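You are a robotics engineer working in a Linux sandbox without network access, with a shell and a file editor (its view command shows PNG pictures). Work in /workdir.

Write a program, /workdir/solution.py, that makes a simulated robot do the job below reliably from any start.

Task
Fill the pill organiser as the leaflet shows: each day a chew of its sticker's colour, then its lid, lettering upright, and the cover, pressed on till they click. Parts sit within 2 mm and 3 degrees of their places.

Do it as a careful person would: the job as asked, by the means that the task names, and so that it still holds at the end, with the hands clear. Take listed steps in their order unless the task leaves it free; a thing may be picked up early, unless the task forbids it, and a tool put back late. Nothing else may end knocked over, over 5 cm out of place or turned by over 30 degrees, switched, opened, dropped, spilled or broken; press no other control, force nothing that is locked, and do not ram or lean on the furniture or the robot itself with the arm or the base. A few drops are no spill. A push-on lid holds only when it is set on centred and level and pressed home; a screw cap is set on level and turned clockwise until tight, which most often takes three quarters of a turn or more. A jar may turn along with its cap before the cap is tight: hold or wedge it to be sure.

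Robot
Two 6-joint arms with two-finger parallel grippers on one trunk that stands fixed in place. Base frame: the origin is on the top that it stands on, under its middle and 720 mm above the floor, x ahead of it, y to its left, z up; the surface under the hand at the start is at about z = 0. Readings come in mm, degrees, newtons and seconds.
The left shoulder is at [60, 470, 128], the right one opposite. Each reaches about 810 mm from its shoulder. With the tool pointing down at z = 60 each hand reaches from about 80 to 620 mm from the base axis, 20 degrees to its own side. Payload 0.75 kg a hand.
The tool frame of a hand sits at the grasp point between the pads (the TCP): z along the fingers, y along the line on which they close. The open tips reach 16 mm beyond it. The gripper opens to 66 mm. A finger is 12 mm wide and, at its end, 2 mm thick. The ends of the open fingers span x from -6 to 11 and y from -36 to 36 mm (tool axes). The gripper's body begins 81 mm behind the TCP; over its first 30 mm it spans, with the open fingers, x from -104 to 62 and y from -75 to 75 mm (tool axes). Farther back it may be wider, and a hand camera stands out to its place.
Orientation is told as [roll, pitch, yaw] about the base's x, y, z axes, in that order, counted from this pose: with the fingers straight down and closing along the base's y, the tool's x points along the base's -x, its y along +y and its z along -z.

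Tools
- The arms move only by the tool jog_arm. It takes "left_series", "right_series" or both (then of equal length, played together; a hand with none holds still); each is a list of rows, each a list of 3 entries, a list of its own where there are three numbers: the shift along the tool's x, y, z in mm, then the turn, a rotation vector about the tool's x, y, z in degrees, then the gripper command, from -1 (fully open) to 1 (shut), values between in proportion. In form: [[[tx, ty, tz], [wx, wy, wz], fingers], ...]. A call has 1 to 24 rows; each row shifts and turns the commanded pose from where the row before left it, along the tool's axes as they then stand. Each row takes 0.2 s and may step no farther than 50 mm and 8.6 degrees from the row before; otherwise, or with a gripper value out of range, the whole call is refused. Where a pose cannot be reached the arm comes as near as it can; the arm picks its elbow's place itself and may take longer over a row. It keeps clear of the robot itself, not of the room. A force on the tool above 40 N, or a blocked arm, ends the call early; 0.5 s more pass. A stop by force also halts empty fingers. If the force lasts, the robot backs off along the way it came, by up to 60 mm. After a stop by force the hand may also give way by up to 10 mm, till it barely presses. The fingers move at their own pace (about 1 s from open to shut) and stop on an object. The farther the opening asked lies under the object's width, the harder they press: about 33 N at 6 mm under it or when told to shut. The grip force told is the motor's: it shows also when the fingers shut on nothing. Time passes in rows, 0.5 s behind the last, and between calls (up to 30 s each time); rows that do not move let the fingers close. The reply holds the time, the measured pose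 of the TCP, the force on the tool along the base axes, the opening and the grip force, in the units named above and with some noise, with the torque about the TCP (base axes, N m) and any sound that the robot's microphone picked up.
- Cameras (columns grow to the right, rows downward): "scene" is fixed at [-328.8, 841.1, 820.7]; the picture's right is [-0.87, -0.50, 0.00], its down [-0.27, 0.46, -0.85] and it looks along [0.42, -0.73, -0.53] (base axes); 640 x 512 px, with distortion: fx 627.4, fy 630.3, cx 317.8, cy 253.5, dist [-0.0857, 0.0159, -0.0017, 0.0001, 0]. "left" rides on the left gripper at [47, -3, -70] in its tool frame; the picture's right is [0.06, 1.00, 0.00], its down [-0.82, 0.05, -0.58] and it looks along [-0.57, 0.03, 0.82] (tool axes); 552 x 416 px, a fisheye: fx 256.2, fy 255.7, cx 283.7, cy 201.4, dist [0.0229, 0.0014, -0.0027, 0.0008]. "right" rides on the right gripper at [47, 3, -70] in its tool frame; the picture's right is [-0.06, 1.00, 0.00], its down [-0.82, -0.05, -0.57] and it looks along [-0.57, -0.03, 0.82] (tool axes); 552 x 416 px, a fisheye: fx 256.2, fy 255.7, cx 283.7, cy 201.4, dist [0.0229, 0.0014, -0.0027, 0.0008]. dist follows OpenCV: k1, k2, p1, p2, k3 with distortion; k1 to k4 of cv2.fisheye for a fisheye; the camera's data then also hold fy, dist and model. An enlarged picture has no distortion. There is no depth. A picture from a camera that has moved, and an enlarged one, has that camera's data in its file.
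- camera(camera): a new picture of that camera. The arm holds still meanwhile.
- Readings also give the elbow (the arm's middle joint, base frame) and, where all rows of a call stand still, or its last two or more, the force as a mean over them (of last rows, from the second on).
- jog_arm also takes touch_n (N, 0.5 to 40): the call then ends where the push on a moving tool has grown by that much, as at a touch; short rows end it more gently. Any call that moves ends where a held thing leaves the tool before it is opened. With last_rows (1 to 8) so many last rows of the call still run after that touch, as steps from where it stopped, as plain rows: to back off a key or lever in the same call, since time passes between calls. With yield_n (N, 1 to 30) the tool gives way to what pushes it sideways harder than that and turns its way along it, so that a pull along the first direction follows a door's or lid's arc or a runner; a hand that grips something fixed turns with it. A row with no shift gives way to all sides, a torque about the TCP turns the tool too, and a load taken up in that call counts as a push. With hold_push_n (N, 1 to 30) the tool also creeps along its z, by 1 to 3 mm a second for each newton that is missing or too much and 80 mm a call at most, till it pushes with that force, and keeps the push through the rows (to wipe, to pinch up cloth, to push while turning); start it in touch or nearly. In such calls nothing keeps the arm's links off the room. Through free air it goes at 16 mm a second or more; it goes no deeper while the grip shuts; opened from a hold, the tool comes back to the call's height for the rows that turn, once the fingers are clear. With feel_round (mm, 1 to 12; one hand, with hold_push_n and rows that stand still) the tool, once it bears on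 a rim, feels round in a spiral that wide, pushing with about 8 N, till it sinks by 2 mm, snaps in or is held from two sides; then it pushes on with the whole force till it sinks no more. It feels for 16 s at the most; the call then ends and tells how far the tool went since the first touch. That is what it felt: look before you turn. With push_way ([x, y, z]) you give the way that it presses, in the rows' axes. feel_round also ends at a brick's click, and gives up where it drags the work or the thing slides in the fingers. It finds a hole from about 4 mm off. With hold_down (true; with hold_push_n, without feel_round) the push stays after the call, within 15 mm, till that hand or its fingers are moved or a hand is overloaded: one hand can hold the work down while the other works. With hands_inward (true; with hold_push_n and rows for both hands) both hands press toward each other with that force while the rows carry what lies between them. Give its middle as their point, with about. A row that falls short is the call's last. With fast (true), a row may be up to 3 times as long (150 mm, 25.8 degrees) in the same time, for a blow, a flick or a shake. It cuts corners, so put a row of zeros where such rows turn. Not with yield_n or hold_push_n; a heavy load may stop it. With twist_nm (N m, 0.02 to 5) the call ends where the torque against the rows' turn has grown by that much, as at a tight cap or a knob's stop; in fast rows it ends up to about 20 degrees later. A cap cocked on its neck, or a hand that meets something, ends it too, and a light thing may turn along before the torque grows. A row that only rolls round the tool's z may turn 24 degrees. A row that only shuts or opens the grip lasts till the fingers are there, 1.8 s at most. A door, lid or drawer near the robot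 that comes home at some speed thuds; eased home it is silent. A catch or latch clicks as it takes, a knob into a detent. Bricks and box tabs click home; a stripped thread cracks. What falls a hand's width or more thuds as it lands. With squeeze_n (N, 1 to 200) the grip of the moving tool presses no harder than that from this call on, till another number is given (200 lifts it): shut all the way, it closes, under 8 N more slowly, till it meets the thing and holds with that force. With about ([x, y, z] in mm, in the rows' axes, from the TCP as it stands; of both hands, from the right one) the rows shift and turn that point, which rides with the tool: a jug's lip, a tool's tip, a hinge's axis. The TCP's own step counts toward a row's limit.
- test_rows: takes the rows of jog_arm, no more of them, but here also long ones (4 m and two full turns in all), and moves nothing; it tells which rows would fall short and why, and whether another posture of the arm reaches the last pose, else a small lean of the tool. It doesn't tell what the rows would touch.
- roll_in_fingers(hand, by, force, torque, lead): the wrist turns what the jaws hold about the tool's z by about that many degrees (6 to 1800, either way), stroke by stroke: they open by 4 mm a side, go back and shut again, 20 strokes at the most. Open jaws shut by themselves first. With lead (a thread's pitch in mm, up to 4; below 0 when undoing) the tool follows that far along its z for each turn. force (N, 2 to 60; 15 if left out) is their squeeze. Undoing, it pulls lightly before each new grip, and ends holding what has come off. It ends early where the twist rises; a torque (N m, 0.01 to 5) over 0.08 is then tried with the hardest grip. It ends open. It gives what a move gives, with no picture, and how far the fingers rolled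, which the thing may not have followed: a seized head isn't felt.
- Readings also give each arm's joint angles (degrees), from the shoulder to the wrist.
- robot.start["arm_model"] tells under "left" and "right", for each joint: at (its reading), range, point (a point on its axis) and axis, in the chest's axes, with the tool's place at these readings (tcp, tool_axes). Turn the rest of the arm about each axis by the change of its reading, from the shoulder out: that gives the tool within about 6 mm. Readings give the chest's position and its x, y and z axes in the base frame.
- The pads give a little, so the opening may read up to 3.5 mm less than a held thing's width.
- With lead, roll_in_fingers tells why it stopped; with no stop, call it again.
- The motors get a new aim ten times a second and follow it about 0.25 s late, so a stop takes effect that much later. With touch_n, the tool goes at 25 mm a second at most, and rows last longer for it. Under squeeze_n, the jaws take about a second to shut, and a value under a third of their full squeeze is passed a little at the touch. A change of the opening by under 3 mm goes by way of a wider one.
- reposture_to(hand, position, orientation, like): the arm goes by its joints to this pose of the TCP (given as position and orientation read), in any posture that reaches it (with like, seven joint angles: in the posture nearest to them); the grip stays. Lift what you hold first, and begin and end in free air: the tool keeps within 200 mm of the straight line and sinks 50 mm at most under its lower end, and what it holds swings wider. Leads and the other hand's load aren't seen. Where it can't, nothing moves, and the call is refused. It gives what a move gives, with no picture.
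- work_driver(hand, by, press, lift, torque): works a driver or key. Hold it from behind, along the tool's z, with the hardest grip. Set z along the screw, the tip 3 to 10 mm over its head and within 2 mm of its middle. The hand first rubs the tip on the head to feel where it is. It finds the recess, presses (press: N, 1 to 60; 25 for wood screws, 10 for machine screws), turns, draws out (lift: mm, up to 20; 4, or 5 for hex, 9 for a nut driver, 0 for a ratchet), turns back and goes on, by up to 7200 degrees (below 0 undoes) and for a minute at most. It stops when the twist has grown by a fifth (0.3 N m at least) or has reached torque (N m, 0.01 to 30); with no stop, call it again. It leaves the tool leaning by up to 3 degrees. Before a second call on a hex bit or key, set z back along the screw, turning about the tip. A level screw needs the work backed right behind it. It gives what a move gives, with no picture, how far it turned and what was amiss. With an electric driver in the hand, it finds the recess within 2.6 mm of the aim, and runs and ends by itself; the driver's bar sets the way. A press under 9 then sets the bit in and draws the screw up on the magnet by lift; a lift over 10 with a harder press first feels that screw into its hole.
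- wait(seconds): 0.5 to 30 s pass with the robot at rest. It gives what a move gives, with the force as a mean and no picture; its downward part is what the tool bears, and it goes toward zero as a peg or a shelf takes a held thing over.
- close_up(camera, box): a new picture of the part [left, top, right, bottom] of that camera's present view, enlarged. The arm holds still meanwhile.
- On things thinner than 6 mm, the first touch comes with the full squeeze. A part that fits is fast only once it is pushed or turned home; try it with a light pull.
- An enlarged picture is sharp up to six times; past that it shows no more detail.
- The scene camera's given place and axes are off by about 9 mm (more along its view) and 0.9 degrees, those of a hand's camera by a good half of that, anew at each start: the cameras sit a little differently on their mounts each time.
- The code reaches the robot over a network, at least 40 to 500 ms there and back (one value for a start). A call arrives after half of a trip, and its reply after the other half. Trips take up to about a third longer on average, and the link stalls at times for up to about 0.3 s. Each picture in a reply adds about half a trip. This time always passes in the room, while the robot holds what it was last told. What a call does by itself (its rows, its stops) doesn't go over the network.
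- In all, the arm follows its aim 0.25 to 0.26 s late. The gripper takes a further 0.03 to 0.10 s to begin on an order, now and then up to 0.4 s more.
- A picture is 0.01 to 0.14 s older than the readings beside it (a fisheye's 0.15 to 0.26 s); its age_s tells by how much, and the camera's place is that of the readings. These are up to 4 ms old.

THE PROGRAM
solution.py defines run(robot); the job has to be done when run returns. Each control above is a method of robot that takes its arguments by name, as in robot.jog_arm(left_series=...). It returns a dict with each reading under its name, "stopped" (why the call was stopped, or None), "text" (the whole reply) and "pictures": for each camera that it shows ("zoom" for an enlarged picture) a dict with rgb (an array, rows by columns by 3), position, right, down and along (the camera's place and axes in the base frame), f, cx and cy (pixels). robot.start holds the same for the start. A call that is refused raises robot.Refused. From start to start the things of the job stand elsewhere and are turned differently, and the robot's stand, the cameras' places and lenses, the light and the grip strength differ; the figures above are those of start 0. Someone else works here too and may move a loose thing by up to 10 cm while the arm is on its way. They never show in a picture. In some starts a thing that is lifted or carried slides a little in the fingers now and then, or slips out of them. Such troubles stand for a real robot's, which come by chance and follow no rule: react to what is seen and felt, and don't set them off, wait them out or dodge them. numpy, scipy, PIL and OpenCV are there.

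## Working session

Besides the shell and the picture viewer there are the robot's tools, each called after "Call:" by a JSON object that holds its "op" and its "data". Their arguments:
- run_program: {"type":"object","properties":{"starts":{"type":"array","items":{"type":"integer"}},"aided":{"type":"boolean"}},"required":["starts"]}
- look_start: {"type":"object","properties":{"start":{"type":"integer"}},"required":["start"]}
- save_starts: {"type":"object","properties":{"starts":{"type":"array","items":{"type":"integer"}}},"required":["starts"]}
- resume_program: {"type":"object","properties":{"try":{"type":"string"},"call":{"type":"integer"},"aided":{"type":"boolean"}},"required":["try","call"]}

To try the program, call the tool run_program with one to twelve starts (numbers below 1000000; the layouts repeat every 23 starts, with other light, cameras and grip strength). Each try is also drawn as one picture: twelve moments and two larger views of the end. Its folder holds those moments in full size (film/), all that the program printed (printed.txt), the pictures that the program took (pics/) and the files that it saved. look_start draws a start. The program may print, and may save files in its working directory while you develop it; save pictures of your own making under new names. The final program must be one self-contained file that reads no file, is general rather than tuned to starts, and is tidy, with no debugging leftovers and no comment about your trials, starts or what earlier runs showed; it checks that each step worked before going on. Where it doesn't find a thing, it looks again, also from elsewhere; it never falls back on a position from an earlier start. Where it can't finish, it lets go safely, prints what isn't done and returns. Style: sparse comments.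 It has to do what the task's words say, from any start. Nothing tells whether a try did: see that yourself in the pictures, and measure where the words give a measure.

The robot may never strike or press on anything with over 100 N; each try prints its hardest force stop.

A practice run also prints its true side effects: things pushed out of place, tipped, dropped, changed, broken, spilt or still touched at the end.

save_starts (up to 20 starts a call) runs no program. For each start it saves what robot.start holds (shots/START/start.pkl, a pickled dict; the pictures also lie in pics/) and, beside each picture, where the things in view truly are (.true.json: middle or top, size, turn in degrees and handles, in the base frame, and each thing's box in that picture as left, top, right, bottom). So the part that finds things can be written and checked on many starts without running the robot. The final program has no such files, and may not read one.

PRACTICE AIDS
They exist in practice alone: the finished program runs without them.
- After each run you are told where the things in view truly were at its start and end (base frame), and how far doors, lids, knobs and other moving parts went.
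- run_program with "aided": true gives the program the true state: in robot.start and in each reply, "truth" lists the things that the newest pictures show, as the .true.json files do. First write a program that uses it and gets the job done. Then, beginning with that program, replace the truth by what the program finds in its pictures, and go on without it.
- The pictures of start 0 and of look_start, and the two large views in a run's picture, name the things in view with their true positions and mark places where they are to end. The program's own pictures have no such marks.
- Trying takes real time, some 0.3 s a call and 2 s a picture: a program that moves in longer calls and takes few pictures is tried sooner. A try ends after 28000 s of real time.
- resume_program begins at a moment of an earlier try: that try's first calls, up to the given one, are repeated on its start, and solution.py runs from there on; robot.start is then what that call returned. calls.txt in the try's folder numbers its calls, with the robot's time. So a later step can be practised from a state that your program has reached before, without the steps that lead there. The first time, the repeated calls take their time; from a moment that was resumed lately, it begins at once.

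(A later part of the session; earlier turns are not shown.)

Call:
{"op": "run_program", "data": {"starts": [171,154,155,156,157,158,159,160,161,162]}}

```text
start 171: the program ran to its end; ended at 1365 s after 692 calls; force stops 0; side effects: none; picture: runs/069_start171/film.png
truly, at the start (base frame, mm): calcium chew middle [85.0, 24.0, 7.0], turned -144.0 degrees; iron chew middle [343.0, 165.0, 7.0], turned 122.0 degrees; calcium chew middle [436.0, 190.0, 7.0], turned 79.0 degrees; zinc chew middle [99.0, 127.0, 7.0], turned -49.0 degrees; iron chew middle [341.0, 248.0, 7.0], turned -61.0 degrees; calcium chew middle [93.0, 220.0, 7.0], turned 116.0 degrees; zinc chew middle [140.0, 40.0, 7.0], turned -52.0 degrees; monday lid middle [439.0, -386.0, 8.0], turned 56.0 degrees; tuesday lid middle [307.0, -487.0, 8.0], turned 9.0 degrees; wednesday lid middle [37.0, -98.0, 8.0], turned -116.0 degrees; thursday lid middle [124.0, -43.0, 8.0], turned -157.0 degrees; friday lid middle [172.0, -321.0, 8.0], turned 172.0 degrees; saturday lid middle [138.0, -149.0, 8.0], turned 163.0 degrees; sunday lid middle [351.0, -280.0, 8.0], turned -169.0 degrees; organiser cover middle [433.0, -32.0, 13.0], turned -92.0 degrees; pill organiser middle [268.0, -40.0, 20.0], turned -90.0 degrees
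truly, at the end (base frame, mm): calcium chew middle [280.0, -111.0, 16.0], turned -90.0 degrees; iron chew middle [280.0, -75.0, 16.0], turned -90.0 degrees; calcium chew middle [281.0, 69.0, 16.0], turned 90.0 degrees; zinc chew middle [281.0, -147.0, 16.0], turned 180.0 degrees; monday lid middle [281.0, 69.0, 37.0], turned -90.0 degrees; tuesday lid middle [281.0, 33.0, 37.0], turned -90.0 degrees; wednesday lid middle [281.0, -3.0, 37.0], turned -90.0 degrees; thursday lid middle [281.0, -39.0, 37.0], turned -90.0 degrees; friday lid middle [281.0, -75.0, 37.0], turned -90.0 degrees; saturday lid middle [281.0, -111.0, 37.0], turned -90.0 degrees; sunday lid middle [281.0, -147.0, 37.0], turned -90.0 degrees; organiser cover middle [281.0, -39.0, 35.0], turned -90.0 degrees; lane divider middle [327.0, 421.0, 30.0], turned -90.0 degrees; lane divider middle [327.0, 457.0, 30.0], turned -90.0 degrees; lane divider middle [327.0, 493.0, 30.0], turned -90.0 degrees; lane divider middle [327.0, 529.0, 30.0], turned -90.0 degrees
The organiser is filled and closed.

start 154: the program ran to its end; ended at 1117 s after 711 calls; force stops 0; side effects: none; picture: runs/069_start154/film.png
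truly, at the start (base frame, mm): calcium chew middle [313.0, 199.0, 7.0], turned 11.0 degrees; iron chew middle [449.0, 203.0, 7.0], turned -137.0 degrees; calcium chew middle [142.0, -15.0, 7.0], turned 142.0 degrees; zinc chew middle [191.0, -94.0, 7.0], turned -161.0 degrees; iron chew middle [409.0, 194.0, 7.0], turned -164.0 degrees; calcium chew middle [401.0, 297.0, 7.0], turned 150.0 degrees; zinc chew middle [250.0, 215.0, 7.0], turned 93.0 degrees; monday lid middle [527.0, -459.0, 8.0], turned -126.0 degrees; tuesday lid middle [211.0, -146.0, 8.0], turned 105.0 degrees; wednesday lid middle [372.0, -352.0, 8.0], turned 72.0 degrees; thursday lid middle [249.0, -376.0, 8.0], turned -48.0 degrees; friday lid middle [197.0, -549.0, 8.0], turned 10.0 degrees; saturday lid middle [335.0, -447.0, 8.0], turned -120.0 degrees; sunday lid middle [135.0, -298.0, 8.0], turned -52.0 degrees; organiser cover middle [423.0, -24.0, 13.0], turned 92.0 degrees; pill organiser middle [318.0, -90.0, 20.0], turned -90.0 degrees
truly, at the end (base frame, mm): calcium chew middle [331.0, -162.0, 16.0], turned -180.0 degrees; zinc chew middle [330.0, -90.0, 16.0], turned -89.0 degrees; iron chew middle [330.0, -126.0, 16.0], turned -90.0 degrees; zinc chew middle [330.0, -198.0, 16.0], turned -90.0 degrees; monday lid middle [330.0, 18.0, 37.0], turned -90.0 degrees; tuesday lid middle [330.0, -18.0, 37.0], turned -90.0 degrees; wednesday lid middle [330.0, -54.0, 37.0], turned -90.0 degrees; thursday lid middle [330.0, -90.0, 37.0], turned -90.0 degrees; friday lid middle [330.0, -126.0, 37.0], turned -90.0 degrees; saturday lid middle [330.0, -162.0, 37.0], turned -90.0 degrees; sunday lid middle [330.0, -198.0, 37.0], turned -90.0 degrees; organiser cover middle [330.0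, -90.0, 35.0], turned 90.0 degrees; lane divider middle [377.0, 407.0, 30.0], turned -90.0 degrees; lane divider middle [377.0, 443.0, 30.0], turned -90.0 degrees; price ticket middle [230.0, 392.0, 29.0], turned -90.0 degrees; lane divider middle [377.0, 371.0, 30.0], turned -90.0 degrees
The organiser is filled and closed.

start 155: the program ran to its end; ended at 1182 s after 688 calls; force stops 0; side effects: none; picture: runs/069_start155/film.png
truly, at the start (base frame, mm): calcium chew middle [274.0, 104.0, 7.0], turned -148.0 degrees; iron chew middle [154.0, -72.0, 7.0], turned 106.0 degrees; calcium chew middle [222.0, 14.0, 7.0], turned 14.0 degrees; zinc chew middle [446.0, 189.0, 7.0], turned -19.0 degrees; iron chew middle [284.0, 241.0, 7.0], turned -144.0 degrees; calcium chew middle [413.0, 124.0, 7.0], turned 158.0 degrees; zinc chew middle [498.0, 190.0, 7.0], turned -165.0 degrees; monday lid middle [445.0, -285.0, 8.0], turned -96.0 degrees; tuesday lid middle [290.0, -455.0, 8.0], turned -66.0 degrees; wednesday lid middle [147.0, -304.0, 8.0], turned 178.0 degrees; thursday lid middle [125.0, -168.0, 8.0], turned -95.0 degrees; friday lid middle [222.0, -47.0, 8.0], turned -14.0 degrees; saturday lid middle [497.0, -357.0, 8.0], turned 48.0 degrees; sunday lid middle [517.0, -461.0, 8.0], turned -67.0 degrees; organiser cover middle [442.0, -49.0, 13.0], turned -108.0 degrees; pill organiser middle [318.0, -90.0, 20.0], turned -90.0 degrees
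truly, at the end (base frame, mm): zinc chew middle [331.0, -197.0, 16.0], turned -89.0 degrees; monday lid middle [331.0, 19.0, 37.0], turned -90.0 degrees; tuesday lid middle [331.0, -17.0, 37.0], turned -91.0 degrees; wednesday lid middle [331.0, -53.0, 37.0], turned -90.0 degrees; thursday lid middle [331.0, -89.0, 37.0], turned -90.0 degrees; friday lid middle [331.0, -125.0, 37.0], turned -90.0 degrees; saturday lid middle [331.0, -161.0, 37.0], turned -90.0 degrees; sunday lid middle [331.0, -197.0, 37.0], turned -90.0 degrees; organiser cover middle [331.0, -89.0, 35.0], turned -90.0 degrees; lane divider middle [377.0, 407.0, 30.0], turned -90.0 degrees; price ticket middle [230.0, 392.0, 29.0], turned -90.0 degrees; lane divider middle [377.0, 443.0, 30.0], turned -90.0 degrees; lane divider middle [377.0, 371.0, 30.0], turned -90.0 degrees; price ticket middle [230.0, 480.0, 29.0], turned -90.0 degrees; lane divider middle [377.0, 479.0, 30.0], turned -90.0 degrees; ticket holder middle [230.0, 392.0, 8.0], turned -90.0 degrees
The organiser is filled and closed.

start 156: the program ran to its end; ended at 1040 s after 640 calls; force stops 0; side effects: none; picture: runs/069_start156/film.png
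truly, at the start (base frame, mm): calcium chew middle [358.0, 72.0, 7.0], turned 85.0 degrees; iron chew middle [402.0, 58.0, 7.0], turned 17.0 degrees; calcium chew middle [159.0, 32.0, 7.0], turned 27.0 degrees; zinc chew middle [98.0, 133.0, 7.0], turned -126.0 degrees; iron chew middle [370.0, 111.0, 7.0], turned 126.0 degrees; calcium chew middle [206.0, 159.0, 7.0], turned -174.0 degrees; zinc chew middle [252.0, 244.0, 7.0], turned -102.0 degrees; monday lid middle [280.0, -474.0, 8.0], turned 102.0 degrees; tuesday lid middle [316.0, -543.0, 8.0], turned -92.0 degrees; wednesday lid middle [336.0, -339.0, 8.0], turned 83.0 degrees; thursday lid middle [442.0, -324.0, 8.0], turned -169.0 degrees; friday lid middle [109.0, -207.0, 8.0], turned -118.0 degrees; saturday lid middle [435.0, -433.0, 8.0], turned 131.0 degrees; sunday lid middle [187.0, -417.0, 8.0], turned 21.0 degrees; organiser cover middle [379.0, -120.0, 13.0], turned -89.0 degrees; pill organiser middle [268.0, -140.0, 20.0], turned -90.0 degrees
truly, at the end (base frame, mm): zinc chew middle [281.0, -247.0, 16.0], turned 0.0 degrees; monday lid middle [281.0, -32.0, 37.0], turned -90.0 degrees; tuesday lid middle [281.0, -68.0, 37.0], turned -90.0 degrees; wednesday lid middle [281.0, -104.0, 37.0], turned -90.0 degrees; thursday lid middle [281.0, -140.0, 37.0], turned -90.0 degrees; friday lid middle [281.0, -176.0, 37.0], turned -90.0 degrees; saturday lid middle [281.0, -212.0, 37.0], turned -90.0 degrees; sunday lid middle [281.0, -248.0, 37.0], turned -90.0 degrees; organiser cover middle [281.0, -140.0, 35.0], turned -90.0 degrees; lane divider middle [327.0, 429.0, 30.0], turned -90.0 degrees; lane divider middle [327.0, 393.0, 30.0], turned -90.0 degrees; lane divider middle [327.0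, 357.0, 30.0], turned -90.0 degrees; lane divider middle [327.0, 321.0, 30.0], turned -90.0 degrees; divider holder middle [327.0, 375.0, 10.0], turned -90.0 degrees; price ticket middle [180.0, 342.0, 29.0], turned -90.0 degrees; ticket holder middle [180.0, 342.0, 8.0], turned -90.0 degrees
Trying again: the Friday lid is not where it was
The organiser is filled and closed.

start 157: the program ran to its end; ended at 1208 s after 759 calls; force stops 0; side effects: none; picture: runs/069_start157/film.png
truly, at the start (base frame, mm): calcium chew middle [200.0, -62.0, 7.0], turned 62.0 degrees; iron chew middle [333.0, 108.0, 7.0], turned 8.0 degrees; calcium chew middle [296.0, 187.0, 7.0], turned 42.0 degrees; zinc chew middle [132.0, 33.0, 7.0], turned -12.0 degrees; iron chew middle [213.0, 127.0, 7.0], turned 174.0 degrees; calcium chew middle [238.0, 174.0, 7.0], turned -47.0 degrees; zinc chew middle [242.0, 80.0, 7.0], turned 114.0 degrees; monday lid middle [509.0, -396.0, 8.0], turned -32.0 degrees; tuesday lid middle [450.0, -523.0, 8.0], turned 0.0 degrees; wednesday lid middle [186.0, -192.0, 8.0], turned 173.0 degrees; thursday lid middle [305.0, -331.0, 8.0], turned -81.0 degrees; friday lid middle [454.0, -312.0, 8.0], turned 90.0 degrees; saturday lid middle [268.0, -425.0, 8.0], turned 117.0 degrees; sunday lid middle [360.0, -440.0, 8.0], turned 161.0 degrees; organiser cover middle [425.0, -129.0, 13.0], turned -97.0 degrees; lane divider middle [377.0, 479.0, 30.0], turned -90.0 degrees
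truly, at the end (base frame, mm): calcium chew middle [330.0, 18.0, 16.0], turned 180.0 degrees; calcium chew middle [331.0, -162.0, 16.0], turned -90.0 degrees; monday lid middle [330.0, 18.0, 37.0], turned -90.0 degrees; tuesday lid middle [330.0, -18.0, 37.0], turned -90.0 degrees; wednesday lid middle [330.0, -54.0, 37.0], turned -90.0 degrees; thursday lid middle [330.0, -90.0, 37.0], turned -90.0 degrees; friday lid middle [330.0, -126.0, 37.0], turned -90.0 degrees; saturday lid middle [331.0, -162.0, 37.0], turned -90.0 degrees; sunday lid middle [331.0, -198.0, 37.0], turned -90.0 degrees; organiser cover middle [330.0, -90.0, 35.0], turned -90.0 degrees; lane divider middle [377.0, 407.0, 30.0], turned -90.0 degrees; price ticket middle [230.0, 392.0, 29.0], turned -90.0 degrees; lane divider middle [377.0, 479.0, 30.0], turned -90.0 degrees; lane divider middle [377.0, 371.0, 30.0], turned -90.0 degrees; ticket holder middle [230.0, 392.0, 8.0], turned -90.0 degrees; divider holder middle [377.0, 425.0, 10.0], turned -90.0 degrees
The organiser is filled and closed.

start 158: the program ran to its end; ended at 1438 s after 872 calls; force stops 0; side effects: none; picture: runs/069_start158/film.png
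truly, at the start (base frame, mm): calcium chew middle [115.0, -74.0, 7.0], turned -77.0 degrees; iron chew middle [329.0, 226.0, 7.0], turned 106.0 degrees; calcium chew middle [221.0, 5.0, 7.0], turned 101.0 degrees; zinc chew middle [228.0, 62.0, 7.0], turned 64.0 degrees; iron chew middle [403.0, 89.0, 7.0], turned 172.0 degrees; calcium chew middle [136.0, 81.0, 7.0], turned 175.0 degrees; zinc chew middle [278.0, 94.0, 7.0], turned 79.0 degrees; monday lid middle [407.0, -407.0, 8.0], turned 167.0 degrees; tuesday lid middle [292.0, -323.0, 8.0], turned 65.0 degrees; wednesday lid middle [169.0, -133.0, 8.0], turned 12.0 degrees; thursday lid middle [195.0, -218.0, 8.0], turned -90.0 degrees; friday lid middle [232.0, -63.0, 8.0], turned 1.0 degrees; saturday lid middle [155.0, -18.0, 8.0], turned -47.0 degrees; sunday lid middle [110.0, -334.0, 8.0], turned 4.0 degrees; organiser cover middle [442.0, -115.0, 13.0], turned -90.0 degrees; pill organiser middle [318.0, -90.0, 20.0], turned -90.0 degrees
truly, at the end (base frame, mm): iron chew middle [331.0, -17.0, 16.0], turned 0.0 degrees; iron chew middle [332.0, -125.0, 16.0], turned -1.0 degrees; calcium chew middle [332.0, 19.0, 16.0], turned -90.0 degrees; zinc chew middle [330.0, -197.0, 16.0], turned 90.0 degrees; monday lid middle [331.0, 19.0, 37.0], turned -90.0 degrees; tuesday lid middle [331.0, -17.0, 37.0], turned -90.0 degrees; wednesday lid middle [331.0, -53.0, 37.0], turned -90.0 degrees; thursday lid middle [331.0, -89.0, 37.0], turned -90.0 degrees; friday lid middle [331.0, -125.0, 37.0], turned -90.0 degrees; saturday lid middle [331.0, -161.0, 37.0], turned -90.0 degrees; sunday lid middle [331.0, -197.0, 37.0], turned -90.0 degrees; organiser cover middle [331.0, -89.0, 35.0], turned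 -90.0 degrees; lane divider middle [377.0, 443.0, 30.0], turned -90.0 degrees; lane divider middle [377.0, 407.0, 30.0], turned -90.0 degrees; price ticket middle [230.0, 392.0, 29.0], turned -90.0 degrees; lane divider middle [377.0, 479.0, 30.0], turned -90.0 degrees
The organiser is filled and closed.

start 159: the program ran to its end; ended at 1116 s after 684 calls; force stops 0; side effects: none; picture: runs/069_start159/film.png
truly, at the start (base frame, mm): calcium chew middle [30.0, 186.0, 7.0], turned 38.0 degrees; iron chew middle [164.0, 135.0, 7.0], turned 33.0 degrees; calcium chew middle [236.0, 182.0, 7.0], turned -70.0 degrees; zinc chew middle [368.0, 55.0, 7.0], turned -121.0 degrees; iron chew middle [222.0, 246.0, 7.0], turned 173.0 degrees; calcium chew middle [144.0, -59.0, 7.0], turned -115.0 degrees; zinc chew middle [200.0, 289.0, 7.0], turned -41.0 degrees; monday lid middle [328.0, -483.0, 8.0], turned 33.0 degrees; tuesday lid middle [531.0, -305.0, 8.0], turned -59.0 degrees; wednesday lid middle [318.0, -243.0, 8.0], turned -7.0 degrees; thursday lid middle [159.0, -120.0, 8.0], turned -133.0 degrees; friday lid middle [134.0, 71.0, 8.0], turned -69.0 degrees; saturday lid middle [195.0, -247.0, 8.0], turned -68.0 degrees; sunday lid middle [50.0, -290.0, 8.0], turned 99.0 degrees; organiser cover middle [414.0, -107.0, 13.0], turned -104.0 degrees; pill organiser middle [268.0, -40.0, 20.0], turned -90.0 degrees
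truly, at the end (base frame, mm): calcium chew middle [281.0, -111.0, 16.0], turned 89.0 degrees; iron chew middle [281.0, -75.0, 16.0], turned -180.0 degrees; calcium chew middle [281.0, 68.0, 16.0], turned 90.0 degrees; zinc chew middle [280.0, -147.0, 16.0], turned 90.0 degrees; calcium chew middle [281.0, -3.0, 16.0], turned 0.0 degrees; zinc chew middle [281.0, -39.0, 16.0], turned -90.0 degrees; monday lid middle [281.0, 69.0, 37.0], turned -90.0 degrees; tuesday lid middle [281.0, 33.0, 37.0], turned -90.0 degrees; wednesday lid middle [281.0, -3.0, 37.0], turned -90.0 degrees; thursday lid middle [281.0, -39.0, 37.0], turned -90.0 degrees; friday lid middle [281.0, -75.0, 37.0], turned -90.0 degrees; saturday lid middle [281.0, -111.0, 37.0], turned -90.0 degrees; sunday lid middle [281.0, -147.0, 37.0], turned -91.0 degrees; organiser cover middle [281.0, -39.0, 35.0], turned -90.0 degrees; lane divider middle [327.0, 421.0, 30.0], turned -90.0 degrees; lane divider middle [327.0, 457.0, 30.0], turned -90.0 degrees
The organiser is filled and closed.

start 160: the program ran to its end; ended at 1421 s after 744 calls; force stops 0; side effects: none; picture: runs/069_start160/film.png
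truly, at the start (base frame, mm): calcium chew middle [85.0, 9.0, 7.0], turned 26.0 degrees; iron chew middle [306.0, 260.0, 7.0], turned 24.0 degrees; calcium chew middle [56.0, 244.0, 7.0], turned -13.0 degrees; zinc chew middle [124.0, -32.0, 7.0], turned 119.0 degrees; iron chew middle [130.0, 22.0, 7.0], turned 152.0 degrees; calcium chew middle [157.0, 133.0, 7.0], turned -64.0 degrees; zinc chew middle [319.0, 126.0, 7.0], turned -32.0 degrees; monday lid middle [146.0, -298.0, 8.0], turned 127.0 degrees; tuesday lid middle [93.0, -141.0, 8.0], turned -179.0 degrees; wednesday lid middle [326.0, -356.0, 8.0], turned 26.0 degrees; thursday lid middle [159.0, -142.0, 8.0], turned -80.0 degrees; friday lid middle [384.0, -442.0, 8.0], turned -15.0 degrees; saturday lid middle [278.0, -453.0, 8.0], turned -108.0 degrees; sunday lid middle [393.0, -184.0, 8.0], turned -76.0 degrees; organiser cover middle [392.0, 8.0, 13.0], turned -91.0 degrees; lane divider middle [327.0, 457.0, 30.0], turned -90.0 degrees
truly, at the end (base frame, mm): iron chew middle [281.0, 33.0, 16.0], turned -89.0 degrees; calcium chew middle [280.0, 68.0, 16.0], turned 89.0 degrees; zinc chew middle [280.0, -40.0, 16.0], turned -180.0 degrees; monday lid middle [281.0, 68.0, 37.0], turned -90.0 degrees; tuesday lid middle [281.0, 32.0, 37.0], turned -90.0 degrees; wednesday lid middle [281.0, -4.0, 37.0], turned -90.0 degrees; thursday lid middle [281.0, -40.0, 37.0], turned -90.0 degrees; friday lid middle [281.0, -76.0, 37.0], turned -90.0 degrees; saturday lid middle [281.0, -112.0, 37.0], turned -90.0 degrees; sunday lid middle [281.0, -148.0, 37.0], turned -90.0 degrees; organiser cover middle [281.0, -40.0, 35.0], turned -90.0 degrees; lane divider middle [327.0, 421.0, 30.0], turned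 -90.0 degrees; lane divider middle [327.0, 457.0, 30.0], turned -90.0 degrees; lane divider middle [327.0, 493.0, 30.0], turned -90.0 degrees; lane divider middle [327.0, 529.0, 30.0], turned -90.0 degrees; divider holder middle [327.0, 475.0, 10.0], turned -90.0 degrees
The organiser is filled and closed.

start 161: the program ran to its end; ended at 1240 s after 721 calls; force stops 0; side effects: none; picture: runs/069_start161/film.png
truly, at the start (base frame, mm): calcium chew middle [345.0, 181.0, 7.0], turned -69.0 degrees; iron chew middle [140.0, 135.0, 7.0], turned -126.0 degrees; calcium chew middle [183.0, -38.0, 7.0], turned -140.0 degrees; zinc chew middle [352.0, 103.0, 7.0], turned -167.0 degrees; iron chew middle [348.0, 287.0, 7.0], turned -123.0 degrees; calcium chew middle [226.0, 66.0, 7.0], turned 55.0 degrees; zinc chew middle [80.0, -60.0, 7.0], turned -177.0 degrees; monday lid middle [256.0, -294.0, 8.0], turned 91.0 degrees; tuesday lid middle [434.0, -341.0, 8.0], turned -75.0 degrees; wednesday lid middle [562.0, -345.0, 8.0], turned 71.0 degrees; thursday lid middle [157.0, -145.0, 8.0], turned 151.0 degrees; friday lid middle [350.0, -343.0, 8.0], turned 74.0 degrees; saturday lid middle [256.0, -513.0, 8.0], turned 51.0 degrees; sunday lid middle [232.0, -186.0, 8.0], turned -5.0 degrees; organiser cover middle [452.0, -57.0, 13.0], turned -78.0 degrees; pill organiser middle [318.0, -90.0, 20.0], turned -90.0 degrees
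truly, at the end (base frame, mm): calcium chew middle [331.0, 19.0, 16.0], turned 90.0 degrees; zinc chew middle [331.0, -197.0, 16.0], turned -180.0 degrees; iron chew middle [331.0, -17.0, 16.0], turned -90.0 degrees; calcium chew middle [331.0, -53.0, 16.0], turned 180.0 degrees; monday lid middle [331.0, 19.0, 37.0], turned -90.0 degrees; tuesday lid middle [331.0, -17.0, 37.0], turned -90.0 degrees; wednesday lid middle [331.0, -53.0, 37.0], turned -90.0 degrees; thursday lid middle [331.0, -89.0, 37.0], turned -90.0 degrees; friday lid middle [331.0, -125.0, 37.0], turned -90.0 degrees; saturday lid middle [331.0, -161.0, 37.0], turned -90.0 degrees; sunday lid middle [331.0, -197.0, 37.0], turned -90.0 degrees; organiser cover middle [331.0, -89.0, 35.0], turned -90.0 degrees; price ticket middle [230.0, 392.0, 29.0], turned -90.0 degrees; lane divider middle [377.0, 407.0, 30.0], turned -90.0 degrees; lane divider middle [377.0, 443.0, 30.0], turned -90.0 degrees; lane divider middle [377.0, 371.0, 30.0], turned -90.0 degrees
Trying again: the clear cover did not go on
The organiser is filled and closed.

start 162: the program ran to its end; ended at 1120 s after 709 calls; force stops 0; side effects: none; picture: runs/069_start162/film.png
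truly, at the start (base frame, mm): calcium chew middle [414.0, 141.0, 7.0], turned 129.0 degrees; iron chew middle [479.0, 79.0, 7.0], turned -35.0 degrees; calcium chew middle [250.0, 106.0, 7.0], turned 116.0 degrees; zinc chew middle [328.0, 137.0, 7.0], turned -13.0 degrees; iron chew middle [298.0, 90.0, 7.0], turned 137.0 degrees; calcium chew middle [164.0, 64.0, 7.0], turned -97.0 degrees; zinc chew middle [283.0, 249.0, 7.0], turned -161.0 degrees; monday lid middle [516.0, -401.0, 8.0], turned 30.0 degrees; tuesday lid middle [203.0, -277.0, 8.0], turned 90.0 degrees; wednesday lid middle [403.0, -488.0, 8.0], turned -127.0 degrees; thursday lid middle [366.0, -322.0, 8.0], turned 23.0 degrees; friday lid middle [122.0, -92.0, 8.0], turned -55.0 degrees; saturday lid middle [264.0, -370.0, 8.0], turned -128.0 degrees; sunday lid middle [188.0, -446.0, 8.0], turned -122.0 degrees; organiser cover middle [463.0, -138.0, 13.0], turned -82.0 degrees; pill organiser middle [318.0, -90.0, 20.0], turned -90.0 degrees
truly, at the end (base frame, mm): zinc chew middle [330.0, -196.0, 16.0], turned -90.0 degrees; monday lid middle [329.0, 19.0, 37.0], turned -90.0 degrees; tuesday lid middle [329.0, -17.0, 37.0], turned -90.0 degrees; wednesday lid middle [329.0, -53.0, 37.0], turned -90.0 degrees; thursday lid middle [329.0, -89.0, 37.0], turned -90.0 degrees; friday lid middle [329.0, -125.0, 37.0], turned -90.0 degrees; saturday lid middle [329.0, -161.0, 37.0], turned -90.0 degrees; sunday lid middle [329.0, -197.0, 37.0], turned -90.0 degrees; organiser cover middle [329.0, -89.0, 35.0], turned -90.0 degrees; lane divider middle [377.0, 407.0, 30.0], turned -90.0 degrees; price ticket middle [230.0, 392.0, 29.0], turned -90.0 degrees; lane divider middle [377.0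, 371.0, 30.0], turned -90.0 degrees; divider holder middle [377.0, 425.0, 10.0], turned -90.0 degrees; ticket holder middle [230.0, 392.0, 8.0], turned -90.0 degrees; price ticket middle [230.0, 304.0, 29.0], turned -90.0 degrees; pill organiser middle [317.0, -89.0, 20.0], turned -90.0 degrees
The organiser is filled and closed.
```

```bash
cd /workdir && cmp solution.py old/solution_069.py && echo same && python3 -m py_compile solution.py && echo compiles && ls runs | tail -12
```

```text
same
compiles
068_start152
068_start153
069_start154
069_start155
069_start156
069_start157
069_start158
069_start159
069_start160
069_start161
069_start162
069_start171
```

View /workdir/runs/069_start161/film.png

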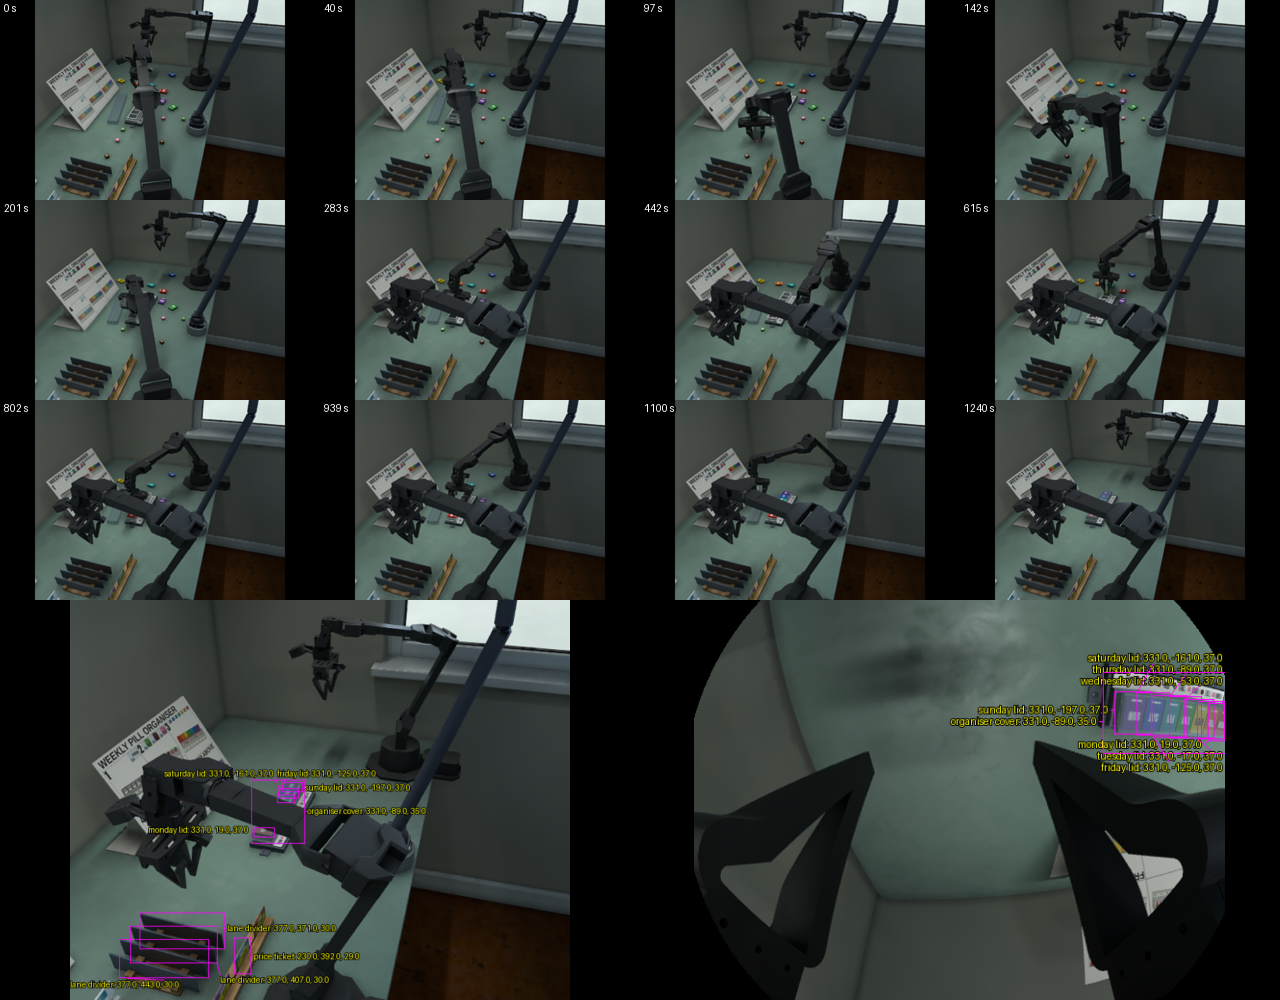

